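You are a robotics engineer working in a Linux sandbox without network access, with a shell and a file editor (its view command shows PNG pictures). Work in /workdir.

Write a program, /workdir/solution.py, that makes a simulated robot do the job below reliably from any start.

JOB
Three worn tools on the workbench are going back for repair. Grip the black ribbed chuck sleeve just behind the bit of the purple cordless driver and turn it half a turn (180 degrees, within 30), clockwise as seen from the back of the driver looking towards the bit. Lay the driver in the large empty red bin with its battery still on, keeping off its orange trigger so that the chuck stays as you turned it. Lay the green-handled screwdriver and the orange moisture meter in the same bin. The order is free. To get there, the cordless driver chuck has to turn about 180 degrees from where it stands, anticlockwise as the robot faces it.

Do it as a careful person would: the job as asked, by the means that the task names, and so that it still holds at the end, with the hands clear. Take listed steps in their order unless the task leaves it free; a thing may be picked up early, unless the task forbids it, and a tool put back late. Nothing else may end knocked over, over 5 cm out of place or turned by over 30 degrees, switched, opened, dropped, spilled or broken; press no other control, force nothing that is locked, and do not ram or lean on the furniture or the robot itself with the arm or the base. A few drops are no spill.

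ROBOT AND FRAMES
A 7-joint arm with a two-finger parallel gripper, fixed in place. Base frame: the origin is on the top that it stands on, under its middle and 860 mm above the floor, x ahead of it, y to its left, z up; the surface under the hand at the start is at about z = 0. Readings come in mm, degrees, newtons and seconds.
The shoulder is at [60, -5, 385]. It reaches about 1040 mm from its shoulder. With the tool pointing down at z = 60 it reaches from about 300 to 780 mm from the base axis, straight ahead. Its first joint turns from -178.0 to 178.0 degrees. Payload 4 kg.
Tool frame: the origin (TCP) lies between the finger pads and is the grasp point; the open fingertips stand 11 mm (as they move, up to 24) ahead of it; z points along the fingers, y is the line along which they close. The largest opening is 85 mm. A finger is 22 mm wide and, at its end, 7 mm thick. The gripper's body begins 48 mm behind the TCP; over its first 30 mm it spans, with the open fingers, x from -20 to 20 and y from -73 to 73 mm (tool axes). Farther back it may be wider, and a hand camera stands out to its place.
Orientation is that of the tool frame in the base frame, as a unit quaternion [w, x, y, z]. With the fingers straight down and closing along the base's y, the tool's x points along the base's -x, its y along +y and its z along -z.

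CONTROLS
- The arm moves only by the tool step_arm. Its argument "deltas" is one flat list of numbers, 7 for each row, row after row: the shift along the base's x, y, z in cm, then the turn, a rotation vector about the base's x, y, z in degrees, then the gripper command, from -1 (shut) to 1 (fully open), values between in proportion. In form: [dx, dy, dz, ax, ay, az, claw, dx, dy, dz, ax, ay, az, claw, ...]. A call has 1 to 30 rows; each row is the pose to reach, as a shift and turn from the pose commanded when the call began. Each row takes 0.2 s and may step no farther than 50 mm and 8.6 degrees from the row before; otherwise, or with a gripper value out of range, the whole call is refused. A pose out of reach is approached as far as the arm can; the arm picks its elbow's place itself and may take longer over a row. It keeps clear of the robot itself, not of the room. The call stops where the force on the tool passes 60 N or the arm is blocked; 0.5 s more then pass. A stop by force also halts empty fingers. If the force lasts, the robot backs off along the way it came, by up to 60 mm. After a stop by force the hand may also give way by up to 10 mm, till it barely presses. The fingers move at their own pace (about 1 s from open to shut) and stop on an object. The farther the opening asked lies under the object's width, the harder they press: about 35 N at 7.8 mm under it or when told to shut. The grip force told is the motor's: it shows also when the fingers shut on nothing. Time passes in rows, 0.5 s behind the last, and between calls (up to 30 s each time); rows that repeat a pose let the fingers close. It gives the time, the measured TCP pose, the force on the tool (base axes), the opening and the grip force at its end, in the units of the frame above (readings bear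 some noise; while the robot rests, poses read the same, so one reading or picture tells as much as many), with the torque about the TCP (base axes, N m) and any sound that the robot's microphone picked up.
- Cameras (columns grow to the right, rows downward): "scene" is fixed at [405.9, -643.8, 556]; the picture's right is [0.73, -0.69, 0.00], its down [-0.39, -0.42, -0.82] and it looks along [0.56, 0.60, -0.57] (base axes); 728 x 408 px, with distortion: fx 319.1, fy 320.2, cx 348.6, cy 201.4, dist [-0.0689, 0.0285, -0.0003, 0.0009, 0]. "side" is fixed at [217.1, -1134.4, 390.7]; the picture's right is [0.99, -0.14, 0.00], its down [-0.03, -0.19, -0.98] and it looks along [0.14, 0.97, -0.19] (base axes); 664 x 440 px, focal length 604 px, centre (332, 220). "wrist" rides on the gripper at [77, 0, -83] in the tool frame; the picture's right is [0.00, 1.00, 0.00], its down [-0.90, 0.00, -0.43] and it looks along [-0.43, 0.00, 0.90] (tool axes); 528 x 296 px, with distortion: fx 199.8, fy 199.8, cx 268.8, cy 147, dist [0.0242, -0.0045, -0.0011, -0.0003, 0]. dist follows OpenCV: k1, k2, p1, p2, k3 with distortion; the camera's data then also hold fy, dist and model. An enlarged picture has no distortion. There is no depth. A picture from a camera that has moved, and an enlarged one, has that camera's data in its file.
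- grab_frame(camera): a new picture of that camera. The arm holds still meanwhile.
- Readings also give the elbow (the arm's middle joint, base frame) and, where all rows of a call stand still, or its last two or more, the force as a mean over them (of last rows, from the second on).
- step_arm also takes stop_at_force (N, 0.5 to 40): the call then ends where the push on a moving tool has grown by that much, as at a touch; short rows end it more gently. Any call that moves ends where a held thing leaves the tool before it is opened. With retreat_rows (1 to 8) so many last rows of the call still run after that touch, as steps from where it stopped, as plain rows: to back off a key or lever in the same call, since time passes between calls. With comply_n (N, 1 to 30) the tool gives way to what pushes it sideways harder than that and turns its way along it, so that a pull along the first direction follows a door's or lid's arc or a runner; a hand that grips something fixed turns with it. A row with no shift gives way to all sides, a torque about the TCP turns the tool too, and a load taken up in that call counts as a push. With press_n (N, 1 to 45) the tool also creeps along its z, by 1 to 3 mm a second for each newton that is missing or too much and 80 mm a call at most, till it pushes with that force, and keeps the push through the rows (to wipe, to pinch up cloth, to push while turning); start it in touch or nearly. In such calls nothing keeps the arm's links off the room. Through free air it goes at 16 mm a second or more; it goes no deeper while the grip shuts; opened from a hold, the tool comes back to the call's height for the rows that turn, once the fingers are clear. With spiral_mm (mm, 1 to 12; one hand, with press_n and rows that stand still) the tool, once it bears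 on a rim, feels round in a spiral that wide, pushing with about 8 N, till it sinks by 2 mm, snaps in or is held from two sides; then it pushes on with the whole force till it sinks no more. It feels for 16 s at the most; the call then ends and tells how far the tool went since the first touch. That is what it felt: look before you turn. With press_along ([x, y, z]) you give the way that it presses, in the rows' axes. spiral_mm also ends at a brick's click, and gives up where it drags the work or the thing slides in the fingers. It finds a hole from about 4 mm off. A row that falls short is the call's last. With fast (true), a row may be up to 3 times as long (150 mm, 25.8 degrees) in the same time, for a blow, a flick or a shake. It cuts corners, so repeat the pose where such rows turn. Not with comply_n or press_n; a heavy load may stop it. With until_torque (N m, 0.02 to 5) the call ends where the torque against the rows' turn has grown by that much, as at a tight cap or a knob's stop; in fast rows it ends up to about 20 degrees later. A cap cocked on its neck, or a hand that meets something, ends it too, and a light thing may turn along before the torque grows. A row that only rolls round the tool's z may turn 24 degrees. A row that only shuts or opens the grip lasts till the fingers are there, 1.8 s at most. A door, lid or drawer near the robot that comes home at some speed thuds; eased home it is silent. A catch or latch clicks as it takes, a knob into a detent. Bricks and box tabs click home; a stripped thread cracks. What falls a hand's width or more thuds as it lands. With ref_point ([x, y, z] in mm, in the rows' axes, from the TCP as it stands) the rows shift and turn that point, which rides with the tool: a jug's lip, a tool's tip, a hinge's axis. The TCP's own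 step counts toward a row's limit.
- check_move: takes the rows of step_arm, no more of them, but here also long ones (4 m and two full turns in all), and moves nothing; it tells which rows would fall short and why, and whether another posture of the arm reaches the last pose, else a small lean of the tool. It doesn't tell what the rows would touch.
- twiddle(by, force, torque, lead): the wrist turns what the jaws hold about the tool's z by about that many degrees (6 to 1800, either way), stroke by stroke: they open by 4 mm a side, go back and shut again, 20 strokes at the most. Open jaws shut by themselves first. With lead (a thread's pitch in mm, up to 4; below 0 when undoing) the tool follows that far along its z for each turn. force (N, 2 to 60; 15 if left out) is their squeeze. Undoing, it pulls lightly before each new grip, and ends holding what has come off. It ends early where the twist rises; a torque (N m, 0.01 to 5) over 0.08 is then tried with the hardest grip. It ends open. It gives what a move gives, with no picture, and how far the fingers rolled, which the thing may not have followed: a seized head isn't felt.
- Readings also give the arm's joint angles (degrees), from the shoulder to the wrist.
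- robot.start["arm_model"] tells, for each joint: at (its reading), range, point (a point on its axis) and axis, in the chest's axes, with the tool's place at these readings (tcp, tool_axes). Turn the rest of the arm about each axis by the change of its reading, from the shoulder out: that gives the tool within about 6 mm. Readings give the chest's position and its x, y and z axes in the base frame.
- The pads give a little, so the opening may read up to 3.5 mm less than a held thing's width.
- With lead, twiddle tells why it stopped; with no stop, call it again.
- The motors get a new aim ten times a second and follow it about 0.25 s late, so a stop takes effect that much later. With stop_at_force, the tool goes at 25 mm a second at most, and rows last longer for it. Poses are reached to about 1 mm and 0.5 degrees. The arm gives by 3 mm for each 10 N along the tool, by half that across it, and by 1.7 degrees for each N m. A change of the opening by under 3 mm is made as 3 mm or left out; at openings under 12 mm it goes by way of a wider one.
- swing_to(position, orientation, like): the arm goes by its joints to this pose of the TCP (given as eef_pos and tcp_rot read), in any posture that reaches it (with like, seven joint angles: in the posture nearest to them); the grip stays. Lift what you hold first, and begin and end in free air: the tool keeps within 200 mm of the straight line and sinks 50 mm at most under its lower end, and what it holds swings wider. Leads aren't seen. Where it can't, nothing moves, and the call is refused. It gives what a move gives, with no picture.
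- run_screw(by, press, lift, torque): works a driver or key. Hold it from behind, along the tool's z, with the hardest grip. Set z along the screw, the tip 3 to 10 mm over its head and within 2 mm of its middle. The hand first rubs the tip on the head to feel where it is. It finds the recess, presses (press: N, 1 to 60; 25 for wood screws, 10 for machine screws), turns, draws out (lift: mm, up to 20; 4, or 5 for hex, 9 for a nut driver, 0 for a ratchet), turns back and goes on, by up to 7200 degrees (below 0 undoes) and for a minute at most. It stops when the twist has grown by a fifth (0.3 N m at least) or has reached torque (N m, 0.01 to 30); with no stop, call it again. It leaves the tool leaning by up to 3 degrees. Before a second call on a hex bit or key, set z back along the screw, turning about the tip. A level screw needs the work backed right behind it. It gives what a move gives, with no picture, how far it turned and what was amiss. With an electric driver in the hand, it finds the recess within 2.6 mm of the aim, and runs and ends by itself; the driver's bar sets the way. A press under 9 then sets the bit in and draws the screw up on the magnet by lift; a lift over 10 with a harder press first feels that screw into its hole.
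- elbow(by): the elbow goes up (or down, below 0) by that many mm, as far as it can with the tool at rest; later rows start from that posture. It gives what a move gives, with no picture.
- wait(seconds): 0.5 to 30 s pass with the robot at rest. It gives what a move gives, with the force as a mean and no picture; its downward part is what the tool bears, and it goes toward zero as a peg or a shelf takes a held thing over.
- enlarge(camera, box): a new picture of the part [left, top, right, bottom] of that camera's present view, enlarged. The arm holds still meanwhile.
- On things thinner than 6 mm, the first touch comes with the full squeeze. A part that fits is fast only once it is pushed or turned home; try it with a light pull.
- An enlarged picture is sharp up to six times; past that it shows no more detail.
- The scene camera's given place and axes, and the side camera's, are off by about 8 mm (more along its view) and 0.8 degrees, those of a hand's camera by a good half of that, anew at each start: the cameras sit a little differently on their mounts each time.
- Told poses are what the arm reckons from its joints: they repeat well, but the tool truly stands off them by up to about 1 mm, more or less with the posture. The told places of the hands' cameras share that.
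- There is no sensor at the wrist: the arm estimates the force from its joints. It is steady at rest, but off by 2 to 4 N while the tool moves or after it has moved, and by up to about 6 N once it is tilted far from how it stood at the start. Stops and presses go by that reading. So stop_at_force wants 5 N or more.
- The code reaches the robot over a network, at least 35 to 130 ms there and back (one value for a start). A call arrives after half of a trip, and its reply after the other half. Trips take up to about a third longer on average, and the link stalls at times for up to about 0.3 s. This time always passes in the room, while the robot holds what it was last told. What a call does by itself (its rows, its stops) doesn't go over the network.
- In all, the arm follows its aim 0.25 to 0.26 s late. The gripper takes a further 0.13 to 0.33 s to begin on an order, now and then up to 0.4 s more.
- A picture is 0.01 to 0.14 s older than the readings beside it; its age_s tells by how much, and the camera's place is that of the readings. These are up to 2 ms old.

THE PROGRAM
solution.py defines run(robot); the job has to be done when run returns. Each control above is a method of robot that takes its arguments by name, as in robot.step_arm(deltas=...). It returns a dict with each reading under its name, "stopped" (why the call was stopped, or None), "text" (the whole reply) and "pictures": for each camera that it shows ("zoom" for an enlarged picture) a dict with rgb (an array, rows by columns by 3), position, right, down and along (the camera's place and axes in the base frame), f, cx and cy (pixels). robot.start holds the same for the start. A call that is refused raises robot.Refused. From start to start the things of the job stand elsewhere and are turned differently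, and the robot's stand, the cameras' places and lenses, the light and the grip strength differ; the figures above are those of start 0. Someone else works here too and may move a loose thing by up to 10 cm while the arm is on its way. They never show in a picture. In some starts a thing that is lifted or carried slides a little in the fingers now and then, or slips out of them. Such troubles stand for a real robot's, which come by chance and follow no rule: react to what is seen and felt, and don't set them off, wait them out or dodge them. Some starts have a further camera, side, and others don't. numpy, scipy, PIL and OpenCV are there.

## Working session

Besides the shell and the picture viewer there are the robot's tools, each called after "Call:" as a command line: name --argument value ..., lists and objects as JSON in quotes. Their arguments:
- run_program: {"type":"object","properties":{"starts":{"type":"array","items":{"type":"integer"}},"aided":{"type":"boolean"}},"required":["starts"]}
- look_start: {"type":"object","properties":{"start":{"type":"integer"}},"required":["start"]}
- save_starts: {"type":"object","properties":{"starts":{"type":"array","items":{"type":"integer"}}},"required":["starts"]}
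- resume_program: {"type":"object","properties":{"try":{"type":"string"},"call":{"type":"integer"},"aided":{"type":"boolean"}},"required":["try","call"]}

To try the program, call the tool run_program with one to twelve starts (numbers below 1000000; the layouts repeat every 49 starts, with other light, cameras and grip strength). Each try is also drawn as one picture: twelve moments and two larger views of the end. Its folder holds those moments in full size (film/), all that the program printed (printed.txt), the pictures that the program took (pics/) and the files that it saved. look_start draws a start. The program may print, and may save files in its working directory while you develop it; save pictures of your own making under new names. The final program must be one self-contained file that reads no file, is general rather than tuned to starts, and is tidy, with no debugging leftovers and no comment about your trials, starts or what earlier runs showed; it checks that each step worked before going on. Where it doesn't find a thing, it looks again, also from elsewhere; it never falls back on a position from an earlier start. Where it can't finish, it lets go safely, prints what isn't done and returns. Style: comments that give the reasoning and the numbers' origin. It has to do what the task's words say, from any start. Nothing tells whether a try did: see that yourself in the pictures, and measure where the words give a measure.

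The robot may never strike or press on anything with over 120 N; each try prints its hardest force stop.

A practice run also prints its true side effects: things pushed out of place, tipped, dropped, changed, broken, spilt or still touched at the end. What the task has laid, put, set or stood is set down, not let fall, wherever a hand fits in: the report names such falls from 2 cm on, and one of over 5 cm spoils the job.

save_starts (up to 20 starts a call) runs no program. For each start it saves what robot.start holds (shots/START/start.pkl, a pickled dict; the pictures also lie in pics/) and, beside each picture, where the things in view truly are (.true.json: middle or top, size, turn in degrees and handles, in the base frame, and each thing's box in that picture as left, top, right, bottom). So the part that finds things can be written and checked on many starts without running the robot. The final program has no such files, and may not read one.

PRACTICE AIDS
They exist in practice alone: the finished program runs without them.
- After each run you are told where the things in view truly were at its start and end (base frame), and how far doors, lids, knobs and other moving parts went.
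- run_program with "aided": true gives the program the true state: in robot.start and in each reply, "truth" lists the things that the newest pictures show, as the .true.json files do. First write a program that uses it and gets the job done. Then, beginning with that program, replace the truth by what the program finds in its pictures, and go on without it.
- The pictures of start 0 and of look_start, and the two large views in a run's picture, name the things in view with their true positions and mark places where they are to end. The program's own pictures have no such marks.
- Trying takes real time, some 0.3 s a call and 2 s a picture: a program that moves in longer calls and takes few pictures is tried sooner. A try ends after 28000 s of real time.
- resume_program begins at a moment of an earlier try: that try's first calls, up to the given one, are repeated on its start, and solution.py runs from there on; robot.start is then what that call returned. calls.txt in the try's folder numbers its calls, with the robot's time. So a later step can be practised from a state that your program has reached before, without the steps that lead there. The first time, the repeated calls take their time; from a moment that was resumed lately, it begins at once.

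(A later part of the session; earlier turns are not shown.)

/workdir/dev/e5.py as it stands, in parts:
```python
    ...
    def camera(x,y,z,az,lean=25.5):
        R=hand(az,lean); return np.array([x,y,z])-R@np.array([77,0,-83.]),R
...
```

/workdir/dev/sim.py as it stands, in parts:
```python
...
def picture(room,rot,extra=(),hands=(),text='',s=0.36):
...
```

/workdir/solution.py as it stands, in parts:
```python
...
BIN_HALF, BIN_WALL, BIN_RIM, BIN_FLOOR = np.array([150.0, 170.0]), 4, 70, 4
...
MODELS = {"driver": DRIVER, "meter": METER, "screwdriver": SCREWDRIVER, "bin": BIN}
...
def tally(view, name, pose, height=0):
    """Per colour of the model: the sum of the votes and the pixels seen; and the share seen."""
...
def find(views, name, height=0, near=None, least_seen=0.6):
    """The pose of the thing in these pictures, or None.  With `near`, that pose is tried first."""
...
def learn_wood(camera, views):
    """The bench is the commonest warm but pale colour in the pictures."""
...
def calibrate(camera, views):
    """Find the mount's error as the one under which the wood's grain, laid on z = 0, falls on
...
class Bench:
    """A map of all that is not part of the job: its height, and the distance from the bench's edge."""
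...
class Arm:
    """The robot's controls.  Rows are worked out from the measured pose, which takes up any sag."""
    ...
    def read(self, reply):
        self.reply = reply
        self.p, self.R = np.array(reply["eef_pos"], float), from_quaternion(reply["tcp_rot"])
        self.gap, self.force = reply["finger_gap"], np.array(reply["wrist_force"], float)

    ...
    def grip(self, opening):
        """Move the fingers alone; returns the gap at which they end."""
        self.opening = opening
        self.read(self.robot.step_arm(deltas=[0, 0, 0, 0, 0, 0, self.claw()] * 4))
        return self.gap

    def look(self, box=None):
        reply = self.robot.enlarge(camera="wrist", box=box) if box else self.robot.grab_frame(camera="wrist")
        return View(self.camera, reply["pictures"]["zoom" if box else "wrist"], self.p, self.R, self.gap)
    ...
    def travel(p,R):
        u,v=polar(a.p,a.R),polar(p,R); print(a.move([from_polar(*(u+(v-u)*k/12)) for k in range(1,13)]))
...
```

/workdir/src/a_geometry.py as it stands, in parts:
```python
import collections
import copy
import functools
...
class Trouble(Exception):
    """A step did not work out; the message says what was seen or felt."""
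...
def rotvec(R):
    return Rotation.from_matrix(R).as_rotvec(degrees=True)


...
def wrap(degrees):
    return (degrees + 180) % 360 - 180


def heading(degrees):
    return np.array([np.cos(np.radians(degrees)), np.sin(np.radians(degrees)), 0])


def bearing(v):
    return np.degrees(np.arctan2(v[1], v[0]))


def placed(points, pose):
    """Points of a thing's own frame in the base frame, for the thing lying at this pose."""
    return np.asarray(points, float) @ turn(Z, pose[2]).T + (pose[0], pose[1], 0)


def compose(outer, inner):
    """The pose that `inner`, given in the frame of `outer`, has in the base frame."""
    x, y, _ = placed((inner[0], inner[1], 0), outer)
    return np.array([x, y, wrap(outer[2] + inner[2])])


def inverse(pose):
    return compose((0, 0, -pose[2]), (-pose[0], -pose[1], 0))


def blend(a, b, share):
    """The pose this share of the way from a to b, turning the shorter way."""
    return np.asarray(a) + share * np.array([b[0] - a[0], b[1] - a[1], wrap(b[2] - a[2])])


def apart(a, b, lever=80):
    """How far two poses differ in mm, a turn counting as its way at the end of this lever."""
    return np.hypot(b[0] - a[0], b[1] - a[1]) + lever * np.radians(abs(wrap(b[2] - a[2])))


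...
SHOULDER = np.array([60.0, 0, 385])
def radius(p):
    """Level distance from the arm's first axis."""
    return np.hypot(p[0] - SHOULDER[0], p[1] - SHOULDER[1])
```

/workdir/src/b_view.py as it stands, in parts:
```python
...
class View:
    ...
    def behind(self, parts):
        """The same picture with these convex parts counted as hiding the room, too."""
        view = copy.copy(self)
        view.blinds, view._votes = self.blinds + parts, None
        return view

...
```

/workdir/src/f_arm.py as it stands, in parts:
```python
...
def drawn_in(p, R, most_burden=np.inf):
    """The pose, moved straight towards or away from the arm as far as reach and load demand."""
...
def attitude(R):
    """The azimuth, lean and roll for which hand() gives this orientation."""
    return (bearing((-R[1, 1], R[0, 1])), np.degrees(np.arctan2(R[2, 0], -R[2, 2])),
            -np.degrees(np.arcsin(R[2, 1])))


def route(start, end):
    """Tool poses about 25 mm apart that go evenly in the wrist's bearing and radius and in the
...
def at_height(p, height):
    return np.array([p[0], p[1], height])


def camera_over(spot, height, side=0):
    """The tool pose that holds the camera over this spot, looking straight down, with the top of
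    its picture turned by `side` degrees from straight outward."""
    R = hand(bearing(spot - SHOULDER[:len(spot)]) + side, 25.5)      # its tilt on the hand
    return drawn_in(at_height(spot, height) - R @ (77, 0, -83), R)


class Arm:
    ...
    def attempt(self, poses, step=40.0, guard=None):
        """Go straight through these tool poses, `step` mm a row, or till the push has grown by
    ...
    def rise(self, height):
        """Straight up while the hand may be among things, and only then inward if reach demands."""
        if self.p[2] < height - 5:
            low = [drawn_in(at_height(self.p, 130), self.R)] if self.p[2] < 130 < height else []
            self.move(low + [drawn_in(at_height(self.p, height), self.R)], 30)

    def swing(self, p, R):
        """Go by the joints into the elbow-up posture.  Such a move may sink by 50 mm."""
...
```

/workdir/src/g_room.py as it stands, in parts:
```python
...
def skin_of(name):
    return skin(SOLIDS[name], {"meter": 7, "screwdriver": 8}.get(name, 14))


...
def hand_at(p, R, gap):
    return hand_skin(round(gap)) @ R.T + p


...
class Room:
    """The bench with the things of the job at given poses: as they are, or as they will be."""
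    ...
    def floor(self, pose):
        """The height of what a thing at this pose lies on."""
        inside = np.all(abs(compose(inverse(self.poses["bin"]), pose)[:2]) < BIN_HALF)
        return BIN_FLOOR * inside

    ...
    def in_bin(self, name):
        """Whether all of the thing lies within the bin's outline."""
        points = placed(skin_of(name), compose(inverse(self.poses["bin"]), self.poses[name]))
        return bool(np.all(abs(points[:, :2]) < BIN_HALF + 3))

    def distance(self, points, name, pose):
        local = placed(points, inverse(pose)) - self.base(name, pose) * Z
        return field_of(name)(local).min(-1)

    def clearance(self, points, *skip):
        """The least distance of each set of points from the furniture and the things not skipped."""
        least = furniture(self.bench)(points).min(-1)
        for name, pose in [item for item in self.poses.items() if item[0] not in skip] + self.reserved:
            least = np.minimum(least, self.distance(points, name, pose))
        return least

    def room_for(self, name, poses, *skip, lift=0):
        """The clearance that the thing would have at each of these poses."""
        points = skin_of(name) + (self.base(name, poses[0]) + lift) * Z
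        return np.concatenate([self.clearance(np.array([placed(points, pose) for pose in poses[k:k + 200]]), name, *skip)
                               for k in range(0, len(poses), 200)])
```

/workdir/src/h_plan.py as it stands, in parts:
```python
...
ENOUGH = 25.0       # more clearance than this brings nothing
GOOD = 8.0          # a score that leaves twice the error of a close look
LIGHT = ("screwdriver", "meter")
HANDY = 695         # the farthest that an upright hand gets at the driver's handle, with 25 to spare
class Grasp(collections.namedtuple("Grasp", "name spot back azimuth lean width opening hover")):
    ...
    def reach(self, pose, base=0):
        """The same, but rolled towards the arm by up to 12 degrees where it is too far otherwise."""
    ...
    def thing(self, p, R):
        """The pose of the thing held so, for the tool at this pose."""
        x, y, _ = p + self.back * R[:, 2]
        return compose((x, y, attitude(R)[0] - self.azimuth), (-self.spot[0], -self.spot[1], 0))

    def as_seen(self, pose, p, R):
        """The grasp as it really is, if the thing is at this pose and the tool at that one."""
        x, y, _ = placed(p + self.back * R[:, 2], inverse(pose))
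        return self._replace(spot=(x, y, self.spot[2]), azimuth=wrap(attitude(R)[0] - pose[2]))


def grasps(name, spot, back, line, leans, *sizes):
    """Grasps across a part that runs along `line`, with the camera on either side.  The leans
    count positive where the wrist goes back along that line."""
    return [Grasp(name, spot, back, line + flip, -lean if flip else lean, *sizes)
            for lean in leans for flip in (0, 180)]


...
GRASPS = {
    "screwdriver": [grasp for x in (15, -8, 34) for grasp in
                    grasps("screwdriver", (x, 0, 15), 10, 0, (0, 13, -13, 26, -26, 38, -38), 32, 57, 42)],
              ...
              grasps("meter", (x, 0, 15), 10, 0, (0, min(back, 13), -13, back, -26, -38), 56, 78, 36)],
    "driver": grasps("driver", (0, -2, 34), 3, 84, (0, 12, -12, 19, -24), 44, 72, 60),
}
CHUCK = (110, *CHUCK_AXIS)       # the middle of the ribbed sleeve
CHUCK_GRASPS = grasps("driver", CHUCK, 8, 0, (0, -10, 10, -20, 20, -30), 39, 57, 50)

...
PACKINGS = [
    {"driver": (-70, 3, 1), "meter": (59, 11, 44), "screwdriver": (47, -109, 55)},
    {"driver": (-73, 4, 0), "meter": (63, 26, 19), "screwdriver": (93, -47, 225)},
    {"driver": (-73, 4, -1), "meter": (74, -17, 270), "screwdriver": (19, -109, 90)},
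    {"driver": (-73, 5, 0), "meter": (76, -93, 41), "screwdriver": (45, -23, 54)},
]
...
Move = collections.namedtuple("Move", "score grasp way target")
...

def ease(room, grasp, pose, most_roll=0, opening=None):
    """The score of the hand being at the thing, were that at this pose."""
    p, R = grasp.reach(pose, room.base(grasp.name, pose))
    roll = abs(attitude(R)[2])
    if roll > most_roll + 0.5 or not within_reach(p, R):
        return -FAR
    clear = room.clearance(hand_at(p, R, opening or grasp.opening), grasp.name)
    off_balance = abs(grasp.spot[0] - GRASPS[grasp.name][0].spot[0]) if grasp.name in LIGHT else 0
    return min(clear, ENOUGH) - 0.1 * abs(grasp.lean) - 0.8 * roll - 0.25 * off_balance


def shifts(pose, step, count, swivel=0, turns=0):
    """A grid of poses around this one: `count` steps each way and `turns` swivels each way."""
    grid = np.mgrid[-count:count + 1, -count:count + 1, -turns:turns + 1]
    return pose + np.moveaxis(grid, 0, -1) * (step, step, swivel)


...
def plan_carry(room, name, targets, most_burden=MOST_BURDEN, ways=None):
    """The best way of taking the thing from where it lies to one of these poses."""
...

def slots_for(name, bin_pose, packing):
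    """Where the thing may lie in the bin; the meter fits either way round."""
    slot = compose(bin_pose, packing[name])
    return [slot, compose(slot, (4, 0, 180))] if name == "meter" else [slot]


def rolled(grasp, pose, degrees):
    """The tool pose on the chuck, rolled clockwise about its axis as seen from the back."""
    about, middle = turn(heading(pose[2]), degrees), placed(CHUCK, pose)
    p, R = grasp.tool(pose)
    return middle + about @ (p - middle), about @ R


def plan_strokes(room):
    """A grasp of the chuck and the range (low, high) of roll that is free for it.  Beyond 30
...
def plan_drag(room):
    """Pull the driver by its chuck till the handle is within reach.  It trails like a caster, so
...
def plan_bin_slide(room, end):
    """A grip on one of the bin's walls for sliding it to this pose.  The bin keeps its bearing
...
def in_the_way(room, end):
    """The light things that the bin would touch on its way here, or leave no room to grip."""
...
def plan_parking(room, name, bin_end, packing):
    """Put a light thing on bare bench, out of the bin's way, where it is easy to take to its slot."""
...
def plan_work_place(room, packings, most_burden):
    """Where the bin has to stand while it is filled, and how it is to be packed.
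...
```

View /workdir/dev/m1.png

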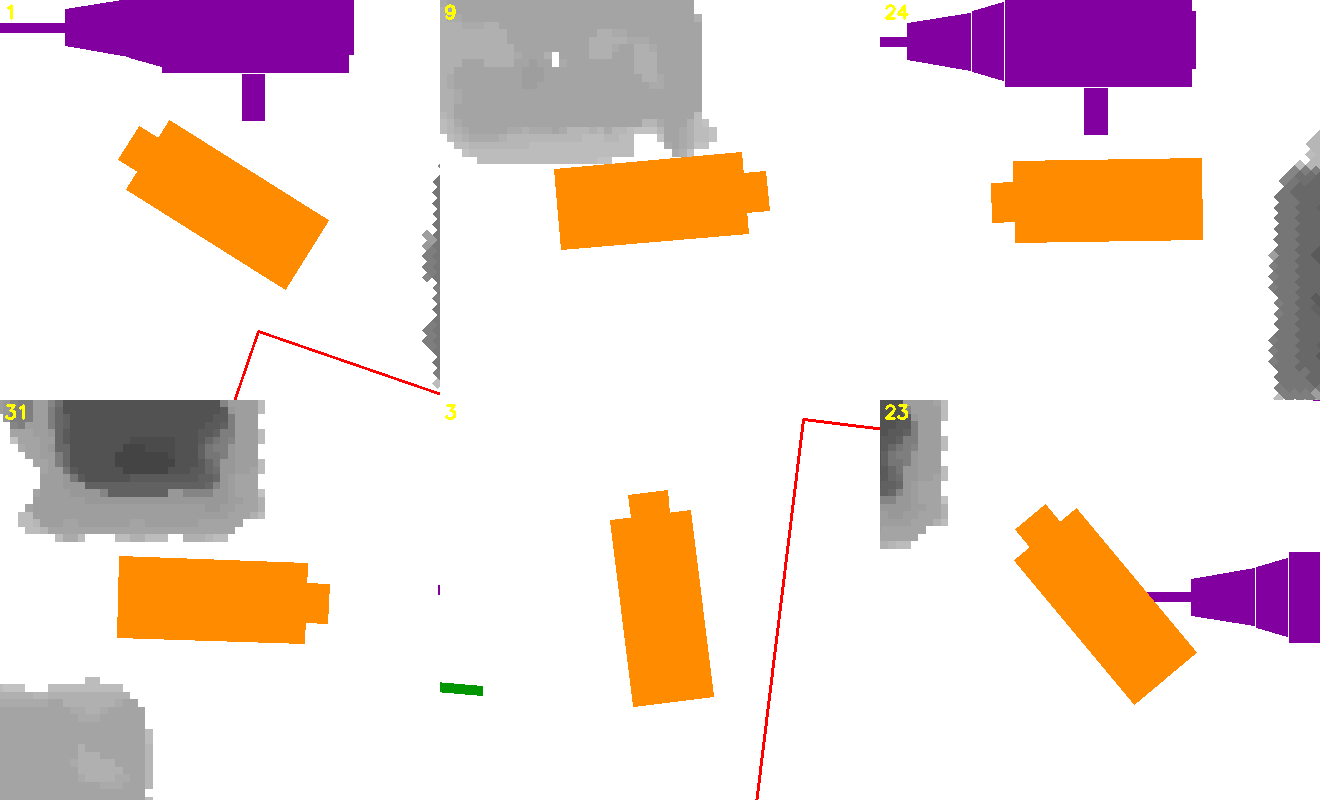

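```bash
cd /workdir && python3 - <<'EOF'
s=open('src/h_plan.py').read()
i=s.index('    "screwdriver": [grasp for'); j=s.index('    "driver": grasps(')
s=s[:i]+'''    "screwdriver": [grasp for opening in (54, 44) for x in (15, -8, 34) for grasp in
                    grasps("screwdriver", (x, 0, 15), 10, 0, (0, 13, -13, 26, -26, 38, -38), 32, opening, 42)],
    "meter": [grasp for opening in (76, 66) for x, back in ((8, 25), (24, 35), (38, 38), (-10, 5)) for grasp in
              grasps("meter", (x, 0, 15), 10, 0, sorted({0, min(back, 13), -13, back, -26, -38}, key=abs),
                     56, opening, 36)],
'''+s[j:]
s=s.replace('''    clear = room.clearance(hand_at(p, R, opening or grasp.opening), grasp.name)
''','''    play = (grasp.opening - grasp.width) / 2 - roll / 4       # between an open finger and the thing
    clear = min(room.clearance(hand_at(p, R, opening or grasp.opening), grasp.name), 6 * (play - 3.5))
''')
s=s.replace('''def ease(room, grasp, pose, most_roll=0, opening=None):
    """The score of the hand being at the thing, were that at this pose."""''','''def ease(room, grasp, pose, most_roll=0, opening=None):
    """The score of the hand being at the thing, were that at this pose.  Little play for the
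    fingers spoils it too: with 5 mm a side it can just be good."""''')
s=s.replace('0, (0, -10, 10, -20, 20, -30), 39, 57, 50)','0, (0, -10, 10, -20, 20, -30), 39, 57, 50)')
s=s.replace('''def slots_for(name, bin_pose, packing):
    """Where the thing may lie in the bin; the meter fits either way round."""
    slot = compose(bin_pose, packing[name])
    return [slot, compose(slot, (4, 0, 180))] if name == "meter" else [slot]
''','''def slots_for(name, bin_pose, packing):
    """Where the thing may lie in the bin; the meter fits either way round."""
    slot = compose(bin_pose, packing[name])
    return [slot, compose(slot, (4, 0, 180))] if name == "meter" else [slot]


def roomiest(room, name, pose, step, count, swivel=0, turns=0, skip=()):
    """The pose near this one at which the thing is farthest from everything else."""
    poses = shifts(pose, step, count, swivel, turns).reshape(-1, 3)
    clear = np.minimum(room.room_for(name, poses, *skip), ENOUGH)
    return poses[np.argmax(clear - [0.15 * apart(pose, other) for other in poses])]
''')
open('src/h_plan.py','w').write(s)
EOF
cat > src/i_job.py <<'EOF'


# ------------------------------------------------------------------------------------------
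# The job
# ------------------------------------------------------------------------------------------

TOOLS = LIGHT + ("driver",)
HALF_TURN = 180
WORST = -20         # the map draws furniture some 15 mm too large, so guarded moves may try down to this
# The camera's height for a close look, which has the whole thing in the picture, and its middle.
CLOSE_LOOK = {"bin": (420, (0, 0, 0)), "driver": (340, (45, 10, 0)),
              "meter": (300, (0, 0, 0)), "screwdriver": (300, (50, 0, 0))}


class Stuck(Exception):
    """The job cannot be finished."""


class Job:
    """Each step is chosen from where the things are seen to lie, so a step that fails, or a thing
    that is moved or slips, just leads to another look and another step."""

    def __init__(self, robot):
        self.arm = Arm(robot)
        self.first_view = self.arm.view(robot.start["pictures"]["wrist"])
        self.poses, self.bench, self.lookouts = {}, None, []
        self.fresh = set()          # the things looked at since the hand was last among them
        self.put_in = set()         # the things that the hand has set down in the bin
        self.turned = 0.0           # how far the chuck has been turned
        self.home = None            # where the bin stood before it was pulled
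        self.work_place = self.packing = self.planned_from = self.ready_at = None
        self.most_burden = MOST_BURDEN
        self.held = self.shut_at = None

    @property
    def room(self):
        return Room(self.bench, dict(self.poses))

    # ---- Looking -------------------------------------------------------------------------

    def view_from(self, way, out, side=0):
        self.arm.travel(*camera_over(SHOULDER + out * heading(way), 470, side))
        return self.arm.look()

    def view_over(self, name):
        """A close picture, with the thing a little above its middle, away from the fingers.
        Near the arm's foot the wrist only has room beside the camera."""
        height, middle = CLOSE_LOOK[name]
        spot = placed(middle, self.poses[name])
        way = bearing(spot - SHOULDER)
        side = 0 if radius(spot) > 470 else np.copysign(80, wrap(attitude(self.arm.R)[0] - way))
        self.arm.travel(*camera_over(spot - 0.12 * height * heading(way + side), height, side))
        return self.arm.look()

    def locate(self, name, views, least_seen=0.6):
        """The thing's pose in these pictures, or None."""
        last = self.poses.get(name)
        if name != "bin":
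            return find(views, name, self.height_of(name), last, least_seen)
        tools = [placed(part, self.poses[tool]) + self.height_of(tool) * Z
                 for tool in TOOLS if tool in self.poses for part in SOLIDS[tool]]
        pose = find([view.behind(tools) for view in views], name, 0, last, least_seen / 2)
        if pose is not None and last is not None and abs(wrap(pose[2] - last[2])) > 90:
            pose = compose(pose, (0, 0, 180))            # it looks the same both ways round
        return pose

    def height_of(self, name):
        if self.held and self.held.name == name:
            return max(self.arm.p[2] - self.held.tool((0, 0, 0))[0][2], 0)
        return self.room.base(name) if {name, "bin"} <= set(self.poses) else 0

    def survey(self):
        """Find the four things and map the bench between them."""
        arm, views = self.arm, [self.first_view]
        start = bearing(arm.p - SHOULDER)
        arm.swing(*camera_over(SHOULDER + 620 * heading(start), 470))
        for aside in (0, -35, 35, -70, 70, -105, 105):           # a picture spans some 80 degrees
            views.append(self.view_from(np.clip(start + aside, -165, 165), 620))
            learn_wood(arm.camera, views)
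            self.find_missing(views[-2:], ("bin", "driver"))
            if len(self.poses) == 2:
                break
        else:
            raise Stuck("the bin and the driver were not both seen")
        # Three arcs over the bench between the two; each spot is then in several pictures.
        ways = [bearing(pose - SHOULDER) for pose in self.poses.values()]
        arc = np.linspace(min(ways) - 20, max(ways) + 22, 7)
        self.lookouts = ([(way, 750, 0) for way in arc[::2]] + [(way, 520, 0) for way in arc[-2::-2]]
                         + [(way, 330, -80) for way in arc[::2]])
        views += [self.view_from(*lookout) for lookout in self.lookouts]
        learn_wood(arm.camera, views)
        calibrate(arm.camera, views)
        self.find_missing(views[1:], LIGHT)
        for name in ("screwdriver", "meter", "driver", "bin"):
            views.append(self.inspect(name))
        self.bench = Bench(views[1:], self.poses)

    def find_missing(self, views, names):
        for name in names:
            pose = None if name in self.poses else self.locate(name, views)
            if pose is not None:
                self.poses[name] = pose

    def search(self, name):
        """Look all over the bench for a thing, beginning where it was last."""
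        ways = [lookout[0] for lookout in self.lookouts]
        last = self.poses.get(name, SHOULDER + 500 * heading(np.mean(ways)))
        near = sorted(self.lookouts, key=lambda l: np.linalg.norm((SHOULDER + l[1] * heading(l[0]) - last)[:2]))
        wider = [(way, out, 0) for way in (min(ways) - 30, max(ways) + 30) for out in (450, 720)]
        for lookout in near + wider:
            pose = self.locate(name, [self.view_from(*lookout)], 0.45)
            if pose is not None:
                return pose
        raise Stuck(f"the {name} is nowhere to be seen")

    def inspect(self, name):
        """Measure a thing's pose from straight above, and note what else has moved nearby."""
        if name not in self.poses:
            self.poses[name] = self.search(name)
        for _ in range(3):
            view = self.view_over(name)
            self.notice(view, name)
            pose = self.locate(name, [view])
            well_placed = pose is not None and apart(pose, self.poses[name], 0) < 60
            self.poses[name] = self.search(name) if pose is None else pose
            if well_placed:
                break
        self.fresh.add(name)
        return view

    def notice(self, view, subject):
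        """Update the other things that this picture shows well.  It shows those in the bin from
        above; from the side only a real move, not a few mm, can be told."""
        for name in (*TOOLS, "bin"):
            if name == subject or name not in self.poses:
                continue
            if tally(view, name, self.poses[name], self.height_of(name))[2] > 0.8:
                pose = self.locate(name, [view])
                within = subject == "bin" and self.room.in_bin(name)
                if pose is None:
                    self.fresh.discard(name)
                elif within or apart(pose, self.poses[name]) > 20:
                    self.poses[name] = pose
                    (self.fresh.add if within else self.fresh.discard)(name)

    # ---- Handling ------------------------------------------------------------------------

    def approach(self, grasp):
        """Bring the open fingers round the thing, after a last look from just above it.
        Returns the pose at which that look showed it."""
        arm, name, base = self.arm, grasp.name, self.room.base(grasp.name)
        self.fresh.clear()
        p, R = grasp.reach(self.poses[name], base)
        arm.opening = grasp.opening
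        arm.travel(p + grasp.hover * Z, R)
        seen = self.locate(name, [arm.look()], 0.2)
        if seen is None:
            raise Trouble(f"the {name} is not under the hand")
        if apart(*(compose(pose, (*grasp.spot[:2], 0)) for pose in (self.poses[name], seen)), 50) > 12:
            self.poses[name] = seen
            raise Trouble(f"the {name} is no longer where it was")
        p, R = grasp.reach(seen, base)
        arm.move([(p + grasp.hover * Z, R), (p, R)], 10, guard=8)
        if abs(arm.gap - grasp.opening) > 3.5:               # a finger that lands on something folds
            raise Trouble(f"a finger met something beside the {name}")
        return seen

    def shut(self, grasp):
        self.held, self.shut_at = grasp, self.arm.R
        self.arm.grip(0)
        self.check_hold()

    def holding(self):
        """Whether the gap is the held thing's width, give or take the pads' 3.5 mm and a taper."""
        return self.held is not None and abs(self.arm.gap - self.held.width) < min(6, 0.6 * self.held.width + 1)

    def check_hold(self):
        if not self.holding():
            raise Trouble(f"the fingers are {self.arm.gap:.0f} mm apart, which is not the {self.held.name}")

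    def release(self, opening):
        """Open the fingers.  Whatever the hand has rolled while it held the chuck, the chuck has too."""
        if self.holding() and self.held.spot[0] > CHUCK[0] - 15 and self.held.name == "driver":
            self.turned += rotvec(self.arm.R @ self.shut_at.T) @ heading(self.poses["driver"][2])
        self.held = None
        self.arm.grip(opening)

    def follow(self, poses, step, guard=None):
        """Move with the held thing, and keep its pose up to date; the bin takes its contents along."""
        name, room = self.held.name, self.room
        try:
            self.arm.move(poses, step, guard)
        finally:
            self.poses[name] = self.held.thing(self.arm.p, self.arm.R)
            for tool in TOOLS:
                if name == "bin" and room.in_bin(tool):
                    self.poses[tool] = compose(self.poses[name], compose(inverse(room.poses[name]), room.poses[tool]))
        self.check_hold()

    def slide(self, way):
        """Slide the held thing through these poses.  Friction makes 5 N on the driver and 10 N on
        the full bin, so a push of 25 N means that something is in the way."""
        base = self.room.base(self.held.name) + 0.5
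        fine = [blend(a, b, share) for a, b in zip(way, way[1:])
                for share in np.linspace(0, 1, int(apart(a, b) / 30) + 2)[1:]]
        if fine:
            self.follow([self.held.reach(pose, base) for pose in fine], 10, guard=25)

    def look_in_hand(self):
        """See how the thing sits between the fingers, where it may have slid.  Returns the picture."""
        view, name = self.arm.look(), self.held.name
        seen = self.locate(name, [view], 0.2)
        if seen is not None and apart(seen, self.poses[name]) < 50:
            self.poses[name], self.held = seen, self.held.as_seen(seen, self.arm.p, self.arm.R)
        return view

    def fly(self, target):
        """Lift the held thing and take it over the target, no higher than it must be: 14 mm above
        or 42 beside all that it passes."""
        grasp, room = self.held, self.room
        limit = self.most_burden if grasp.name == "driver" else np.inf
        p, R = grasp.tool(target)
        level, lifts = p[2], np.arange(20, 180, 4)
        path = [drawn_in(*pose, limit) for pose in route((at_height(self.arm.p, level), self.arm.R), (p, R))]
        needed = []
        for p, R in path:
            points = np.vstack([hand_at(p, R, grasp.width), placed(skin_of(grasp.name), grasp.thing(p, R))])
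            clear = room.clearance(points + lifts[:, None, None] * Z, grasp.name)
            needed.append(lifts[np.argmax(np.minimum(clear, 42))])
        heights = level + ndimage.maximum_filter1d(needed, 3)
        if self.arm.p[2] < level + 15:
            self.follow([(at_height(self.arm.p, level + 20), self.arm.R)], 8)
            if self.arm.p[2] < level + 12:
                self.most_burden -= 1
                raise Trouble(f"the arm cannot lift the {grasp.name} this far out")
        self.follow([(at_height(self.arm.p, heights[0]), self.arm.R)]
                    + [drawn_in(at_height(p, z), R, limit) for (p, R), z in zip(path, heights)], 18)

    def lower(self, target):
        """Set the held thing down, feeling for the touch; a touch well above the floor is an obstacle."""
        arm, name = self.arm, self.held.name
        p, R = self.held.tool(target, self.room.floor(target))
        self.follow([(at_height(p, arm.p[2]), R)], 10)
        if arm.attempt([(p + 10 * Z, R)], 10, guard=8) and arm.p[2] > p[2] + 25:
            raise Trouble(f"the {name} met something {arm.p[2] - p[2]:.0f} mm above its place")
        self.check_hold()
        # The driver's 16 N have to pass to the floor; a light thing only has to touch.
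        depth, guard = (6, 14) if name == "driver" else (1.5, 7)
        arm.attempt([(p - depth * Z, R)], 3, guard)

    def carry(self, move):
        """Take a thing to the move's target.  If something is amiss on the way, it goes back."""
        grasp, name = move.grasp, move.grasp.name
        self.poses[name] = self.approach(grasp)
        self.shut(grasp)
        self.put_in.discard(name)
        self.look_in_hand()
        self.slide([self.poses[name]] + move.way[1:])
        origin, bound_for_bin = self.poses[name], self.room.floor(move.target) > 0
        try:
            self.fly(move.target)
            view = self.look_in_hand()
            if bound_for_bin:
                seen = self.locate("bin", [view], 0.2)
                if seen is not None and apart(seen, self.poses["bin"]) > 25:
                    raise Trouble("the bin is no longer where it was")
            self.lower(move.target)
        except Trouble:
            if self.holding() and self.height_of(name) > 12:
                self.fly(origin)
                self.lower(origin)
            raise
        self.release(grasp.width + 14)
        self.arm.rise(CRUISE)
        if bound_for_bin:
            self.put_in.add(name)
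        self.inspect("bin" if bound_for_bin else name)

    def drag(self, move):
        """Slide the bin by a wall, or the driver by its chuck."""
        grasp, name = move.grasp, move.grasp.name
        self.approach(grasp)
        if name == "bin" and self.home is None:
            self.home = self.poses[name]
        self.shut(grasp.as_seen(self.poses[name], self.arm.p, self.arm.R))
        self.slide(move.way)
        self.release(grasp.opening)
        self.inspect(name)

    def let_go(self):
        """Set down what is still held, right where it is, and get the hand clear."""
        arm, grasp = self.arm, self.held
        if self.holding() and self.height_of(grasp.name) > 6:
            arm.attempt([(arm.p - self.height_of(grasp.name) * Z, arm.R)], 8, guard=14)
        if grasp:
            self.release(max(grasp.width + 14, arm.gap + 10))
        self.fresh.clear()
        if arm.p[2] < CRUISE:
            arm.attempt([drawn_in(at_height(arm.p, 130 if arm.p[2] < 130 else CRUISE), arm.R)], 20)

    # ---- The steps -----------------------------------------------------------------------

    @staticmethod
    def possible(move, what):
        if move.score < WORST:
            raise Trouble(f"there is no room to {what}")
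        return move

    def fetch_bin(self):
        """Pull the bin to where it can be filled, or first clear its way of one thing."""
        room, pose = self.room, self.poses["bin"]
        if self.planned_from is None or apart(pose, self.planned_from) > 15:
            _, self.work_place, packing = plan_work_place(
                room, [self.packing] if self.put_in else PACKINGS, self.most_burden)
            if packing is None:
                raise Stuck("there is no place where the arm can fill the bin")
            self.packing, self.planned_from = packing, pose
        for name in in_the_way(room, self.work_place):
            if name not in self.fresh:
                self.inspect(name)
            else:
                self.carry(self.possible(plan_parking(room, name, self.work_place, self.packing), f"move the {name}"))
            return
        if apart(self.planned_from, self.work_place) > 1:
            self.drag(self.possible(plan_bin_slide(room, self.work_place), "grip the bin"))
        if apart(self.poses["bin"], self.work_place) < 25:
            self.ready_at = self.poses["bin"]

    def lay_light(self, name):
        """Lay it in its slot; if no one grip serves at both ends, set it down in between."""
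        room = self.room
        move = plan_carry(room, name, slots_for(name, room.poses["bin"], self.packing))
        if move.score < GOOD - 3:
            detour = plan_parking(room, name, room.poses["bin"], self.packing)
            move = detour if detour.score > move.score + 4 else move
        self.carry(self.possible(move, f"grip the {name}"))

    def fetch_driver(self):
        self.drag(self.possible(plan_drag(self.room), "pull the driver nearer"))

    def turn_chuck(self):
        """Grip the sleeve from above and roll the hand about its axis, stroke by stroke."""
        score, grasp, limits = plan_strokes(self.room)
        self.possible(Move(score, grasp, None, None), "turn the chuck")
        pose = self.poses["driver"] = self.approach(grasp)
        at = 0

        def roll_to(degrees):
            self.arm.move([rolled(grasp, pose, a) for a in np.linspace(at, degrees, 7)[1:]], 16, guard=25)
            return degrees

        for left in range(int((abs(HALF_TURN - self.turned) - 3) / (limits[1] - limits[0])) + 1, 0, -1):
            by = (HALF_TURN - self.turned) / left
            at = roll_to((sum(limits) - by) / 2)
            self.shut(grasp)
            at = roll_to(at + by)
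            self.check_hold()
            self.release(grasp.opening)
        roll_to(0)
        self.inspect("driver")

    def lay_driver(self):
        room = self.room
        slot = roomiest(room, "driver", compose(room.poses["bin"], self.packing["driver"]), 3, 3, 2, 2)
        move = plan_carry(room, "driver", [slot], self.most_burden)
        if move.score < 0:
            self.ready_at = self.planned_from = None         # another place for the bin may help
        self.carry(self.possible(move, "lift the driver"))

    def return_bin(self):
        """Push the bin back.  Up to 20 mm short of where it stood keeps it off its neighbours."""
        room = self.room
        yaw = room.poses["bin"][2] if abs(wrap(room.poses["bin"][2] - self.home[2])) < 10 else self.home[2]
        aim = np.r_[self.home[:2], yaw] - 6 * heading(bearing(self.home - SHOULDER))
        end = roomiest(room, "bin", aim, 5, 2, skip=[name for name in TOOLS if room.in_bin(name)])
        self.drag(self.possible(plan_bin_slide(room, end), "push the bin back"))

    # ---- What is done, and what comes next -----------------------------------------------

    def laid(self, name):
        """Whether the thing has been set down in the bin, leaving room for those still to come."""
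        room = self.room
        if name not in self.put_in or not room.in_bin(name):
            return False
        points = placed(skin_of(name), room.poses[name]) + BIN_FLOOR * Z
        return all(room.distance(points, other, compose(room.poses["bin"], self.packing[other])) > 2
                   for other in TOOLS if not room.in_bin(other))

    def bin_is_home(self):
        """Within 50 mm and 30 degrees of where it stood, less what a look may be off."""
        return self.home is None or (apart(self.home, self.poses["bin"], 0) < 35
                                     and abs(wrap(self.home[2] - self.poses["bin"][2])) < 20)

    def next_step(self):
        """The thing to look at first and the step to take; or None, when all is done."""
        waiting = [name for name in TOOLS if not self.laid(name)]
        if not waiting:
            return None if self.bin_is_home() else ("bin", self.return_bin)
        if self.ready_at is None or apart(self.poses["bin"], self.ready_at) > 20:
            return "bin", self.fetch_bin
        if waiting[0] in LIGHT:
            return waiting[0], functools.partial(self.lay_light, waiting[0])
        if radius(self.poses["driver"]) > HANDY:
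            return "driver", self.fetch_driver
        return "driver", self.turn_chuck if abs(self.turned - HALF_TURN) > 10 else self.lay_driver

    def work(self, next_step, most_steps, most_troubles):
        for _ in range(most_steps):
            step = next_step()
            if step is None:
                return
            try:
                if step[0] in self.fresh:
                    step[1]()
                else:
                    self.inspect(step[0])
            except (Trouble, self.arm.robot.Refused) as trouble:
                print(f"Looking again: {trouble}.")
                self.let_go()
                most_troubles -= 1
                if most_troubles < 0:
                    raise Stuck("too many steps went wrong") from trouble
        raise Stuck("the steps brought no progress")

    def undone(self):
        left = [f"the {name} is not laid in the bin" for name in TOOLS
                if name not in self.put_in or not self.room.in_bin(name)]
        if abs(self.turned - HALF_TURN) > 10:
            left.append(f"the chuck is turned by {self.turned:.0f} of {HALF_TURN} degrees")
        if not self.bin_is_home():
            left.append("the bin is not back in its place")
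        return left


def run(robot):
    job = Job(robot)
    try:
        job.survey()
        job.work(job.next_step, 70, 14)
    except (Stuck, Trouble, robot.Refused) as reason:
        print(f"Giving up: {reason}.")
        with contextlib.suppress(Stuck, Trouble, robot.Refused):
            job.let_go()
            job.work(lambda: None if job.bin_is_home() else ("bin", job.return_bin), 6, 2)
    left = job.undone()
    print("Not done: " + "; ".join(left) + "." if left else "Done: the chuck is turned and all three tools lie in the bin.")
EOF
sed -i 's/^import copy$/import contextlib\nimport copy/' src/a_geometry.py
cat > dev/wrap.py <<'EOF'


_run = run
def run(robot):
    import pickle, time, traceback
    np.set_printoptions(precision=1, suppress=True, linewidth=220)
    log = open('log.txt', 'w'); T = {}; S = dict(t=0, job=None, n=0); data = []
    def L(*a): print('%5.0f' % S['t'], *a, file=log, flush=True)
    def tp(n):
        try:
            if n == 'driver':
                c = T['cordless driver chuck']; return compose((c['pivot'][0], c['pivot'][1], bearing(c['axis'])), (-99, -85, 0))
            if n == 'meter': t = T['moisture meter']; return np.array([*t['centre'][:2], wrap(t['yaw'] + 90)])
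            if n == 'screwdriver': t = T['cross screwdriver']; return np.array([*t['handles'][0][:2], t['yaw']])
            t = T['bad parts bin']; return np.array([*t['top'][:2], t['yaw']])
        except KeyError: return None
    TN = dict(driver='cordless driver', meter='moisture meter', screwdriver='cross screwdriver')
    def err(n, pose):
        t = tp(n)
        if t is None or pose is None: return ''
        e = compose(inverse(t), pose)
        if n == 'bin' and abs(e[2]) > 90: e[2] = wrap(e[2] + 180)
        x = T.get(TN.get(n), {})
        return 'err %s' % e + (' z%.0f tilt%.0f' % (x['centre'][2], x['tilt']) if x else '')
    class Proxy:
        Refused = robot.Refused; start = robot.start
        def __getattr__(s, k):
            def call(**kw):
                r = getattr(robot, k)(**kw); S['t'] = r.get('time', S['t']); S['last'] = r if 'eef_pos' in r else S.get('last'); S['n'] += 1
                if k in ('grab_frame', 'enlarge'):
                    for t in r.get('truth') or []: T[t['name']] = t
                    a = S['job'].arm; pic = dict(list(r['pictures'].values())[0]); 
                    data.append(dict(pic=pic, p=a.p, R=a.R, gap=a.gap, t=S['t'], true={n: tp(n) for n in MODELS}, T=dict(T), call=S['n']))
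                elif r['stopped'] or 'out of reach' in r['text']:
                    L('   stop:', r['stopped'] or r['text'][-150:], 'p', r['eef_pos'], 'F', r['wrist_force'], 'q', r['joint angles'], 'gap', r['finger_gap'])
                return r
            return call
    for t in robot.start.get('truth') or []: T[t['name']] = t
    def fmt(a):
        if isinstance(a, Move): return 'score %.0f ' % a.score + (fmt(a.grasp) + ' way %d to %s target %s' % (len(a.way or []), a.way[-1] if a.way else None, a.target) if a.grasp else '')
        if isinstance(a, Grasp): return '%s spot %s az %.0f lean %.0f open %.0f' % (a.name, np.array(a.spot[:2]), a.azimuth, a.lean, a.opening)
        return a if isinstance(a, str) else ''
    def hook(name, before=False, after=None):
        f = getattr(Job, name)
        def g(self, *a, **k):
            S['job'] = self
            if before: L(name.upper(), '#%d' % S['n'], *[fmt(x) for x in a])
            try: r = f(self, *a, **k)
            except Trouble as e:
                if before and not getattr(e, 'told', 0): L('  TROUBLE', e); e.told = 1
                raise
            if after: after(self, r, *a)
            return r
        setattr(Job, name, g)
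    def st(tag):
        def f(self, r, *a):
            l = S['last']; L('  ', tag, 'p', self.arm.p, 'att', np.array(attitude(self.arm.R)), 'F', l['wrist_force'], 'gap', l['finger_gap'], 'q3,7 %.0f %.0f' % (l['joint angles'][2], l['joint angles'][6]), 'turned %.0f' % self.turned if self.turned > 3 else '')
        return f
    def located(self, r, name, views, *a):
        data[-1].setdefault('located', []).append((name, self.poses.get(name), self.height_of(name) if name != 'bin' else 0, r, a, dict(self.poses), self.held.name if self.held else None))
        L('     see', name, 'pic', len(data) - 1, r, err(name, r))
    def surveyed(self, r):
        L('mount', self.arm.camera.shift, rotvec(self.arm.camera.tilt), 'edge', self.bench.outward, self.bench.edge)
    for n in ('carry', 'drag', 'turn_chuck', 'search', 'let_go', 'inspect'): hook(n, True)
    hook('survey', True, surveyed); hook('locate', False, located)
    for n in ('shut', 'slide', 'fly', 'lower', 'release'): hook(n, False, st(n))
    _plan = plan_work_place
    def plan(*a):
        t = time.process_time(); r = _plan(*a); L('WORK PLACE', r[0], r[1], [i for i, p in enumerate(PACKINGS) if p is r[2]], '%.0fs' % (time.process_time() - t)); return r
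    globals()['plan_work_place'] = plan
    try: _run(Proxy())
    except Exception: traceback.print_exc(file=log); print('CRASH', traceback.format_exc()[-300:])
    j = S['job']; c = j.arm.camera
    L('END turned', j.turned, 'true', T.get('cordless driver chuck', {}).get('now'), 'home', j.home, j.poses, 'cpu %.0f' % time.process_time())
    pickle.dump(dict(data=data, first=dict(pic=robot.start['pictures']['wrist'], p=robot.start['eef_pos'], rot=robot.start['tcp_rot'], gap=robot.start['finger_gap']), cam=c.__dict__, bench=j.bench.__dict__ if j.bench else None), open('data.pkl', 'wb'))
    log.close()
EOF
cat > dev/mk.sh <<'EOF'
#!/bin/bash
cd /workdir; if [ "$1" = final ]; then cat src/0_head.py src/[a-z]_*.py > solution.py; else cat src/[a-z]_*.py dev/wrap.py > solution.py; fi; python3 -m py_compile solution.py && rm -rf __pycache__ && wc -l solution.py
EOF
chmod +x dev/mk.sh; dev/mk.sh
```

```text
1831 solution.py
```

Call:
run_program --starts '[0]' --aided true

```text
start 0: the program ran to its end; ended at 525 s after 230 calls; force stops 0; side effects: bin bad parts was pushed out of place; picture: runs/011_start0/film.png
truly, at the start (base frame, mm): cordless driver chuck middle [537.0, 400.0, 34.0], turned to -0.0 degrees (shut 0.0, open 360.0); cross screwdriver middle [290.0, -85.0, 15.0], turned 23.0 degrees; bad parts bin top [772.0, -6.0, 4.0], turned 172.0 degrees; cordless driver middle [635.0, 467.0, 34.0], turned 180.0 degrees; moisture meter middle [608.0, 275.0, 14.0], turned -115.0 degrees; moisture meter power switch middle [571.0, 292.0, 44.0], turned to -0.0 degrees (shut 0.0, open 50.0); pine block middle [190.0, 170.0, 19.0], turned 1.0 degrees; cordless driver direction switch middle [640.0, 354.0, 40.0], turned to 0.0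 degrees (shut 0.0, open 50.0); treated block middle [190.0, 280.0, 19.0], turned 1.0 degrees; cordless driver trigger middle [610.0, 449.0, 34.0], slid to -0.0 (shut 0.0, open 8.0); battery pack middle [270.0, 500.0, 84.0], turned 0.0 degrees; black screw middle [820.0, 205.0, 102.0], slid to 0.0 (shut 0.0, open 25.0)
truly, at the end (base frame, mm): cordless driver chuck middle [537.0, 400.0, 34.0], turned to -0.0 degrees (shut 0.0, open 360.0); cross screwdriver middle [740.0, -132.0, 19.0], turned -142.0 degrees; bad parts bin top [703.0, -33.0, 4.0], turned 172.0 degrees; cordless driver middle [635.0, 467.0, 34.0], turned 180.0 degrees; moisture meter middle [773.0, -12.0, 18.0], turned 100.0 degrees; parts bin middle [703.0, -33.0, 35.0], turned 172.0 degrees; moisture meter power switch middle [813.0, -5.0, 48.0], turned to -0.0 degrees (shut 0.0, open 50.0); pine block middle [190.0, 170.0, 19.0], turned 1.0 degrees
truly, parts that move: cordless driver chuck turns from 0 (shut) to 360 (open) degrees: -0 at the start, -0 to -0 on the way, -0 at the end; moisture meter power switch turns from 0 (shut) to 50 (open) degrees: -0 at the start, -0 to -0 on the way, -0 at the end; cordless driver direction switch turns from 0 (shut) to 50 (open) degrees: 0 at the start, 0 to 0 on the way, 0 at the end; cordless driver trigger slides from 0 (shut) to 8 (open) mm: -0 at the start, -0 to -0 on the way, -0 at the end; black screw slides from 0 (shut) to 25 (open) mm: 0 at the start, 0 to 0 on the way, 0 at the end; first nail slides from 0 (shut) to 25 (open) mm: 0 at the start, 0 to 0 on the way, 0 at the end; brass screw slides from 0 (shut) to 25 (open) mm: 0 at the start, 0 to 0 on the way, 0 at the end; zinc screw slides from 0 (shut) to 25 (open) mm: 0 at the start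, 0 to 0 on the way, 0 at the end
Looking again: the driver is no longer where it was.
Looking again: the driver is no longer where it was.
Looking again: the driver is no longer where it was.
Looking again: the driver is no longer where it was.
Looking again: the driver is no longer where it was.
Looking again: the driver is no longer where it was.
Looking again: the driver is no longer where it was.
Looking again: the driver is no longer where it was.
Looking again: the driver is no longer where it was.
Looking again: the driver is no longer where it was.
Looking again: the driver is no longer where it was.
Looking again: the driver is no longer where it was.
Looking again: the driver is no longer where it was.
Looking again: the driver is no longer where it was.
Looking again: the driver is no longer where it was.
Giving up: too many steps went wrong.
Looking again: the bin is not under the hand.
Looking again: the bin is not under the hand.
Looking again: the bin is not under the hand.
Not done: the driver is not laid in the bin; the chuck is turned by 0 of 180 degrees; the bin is not back in its place.
```

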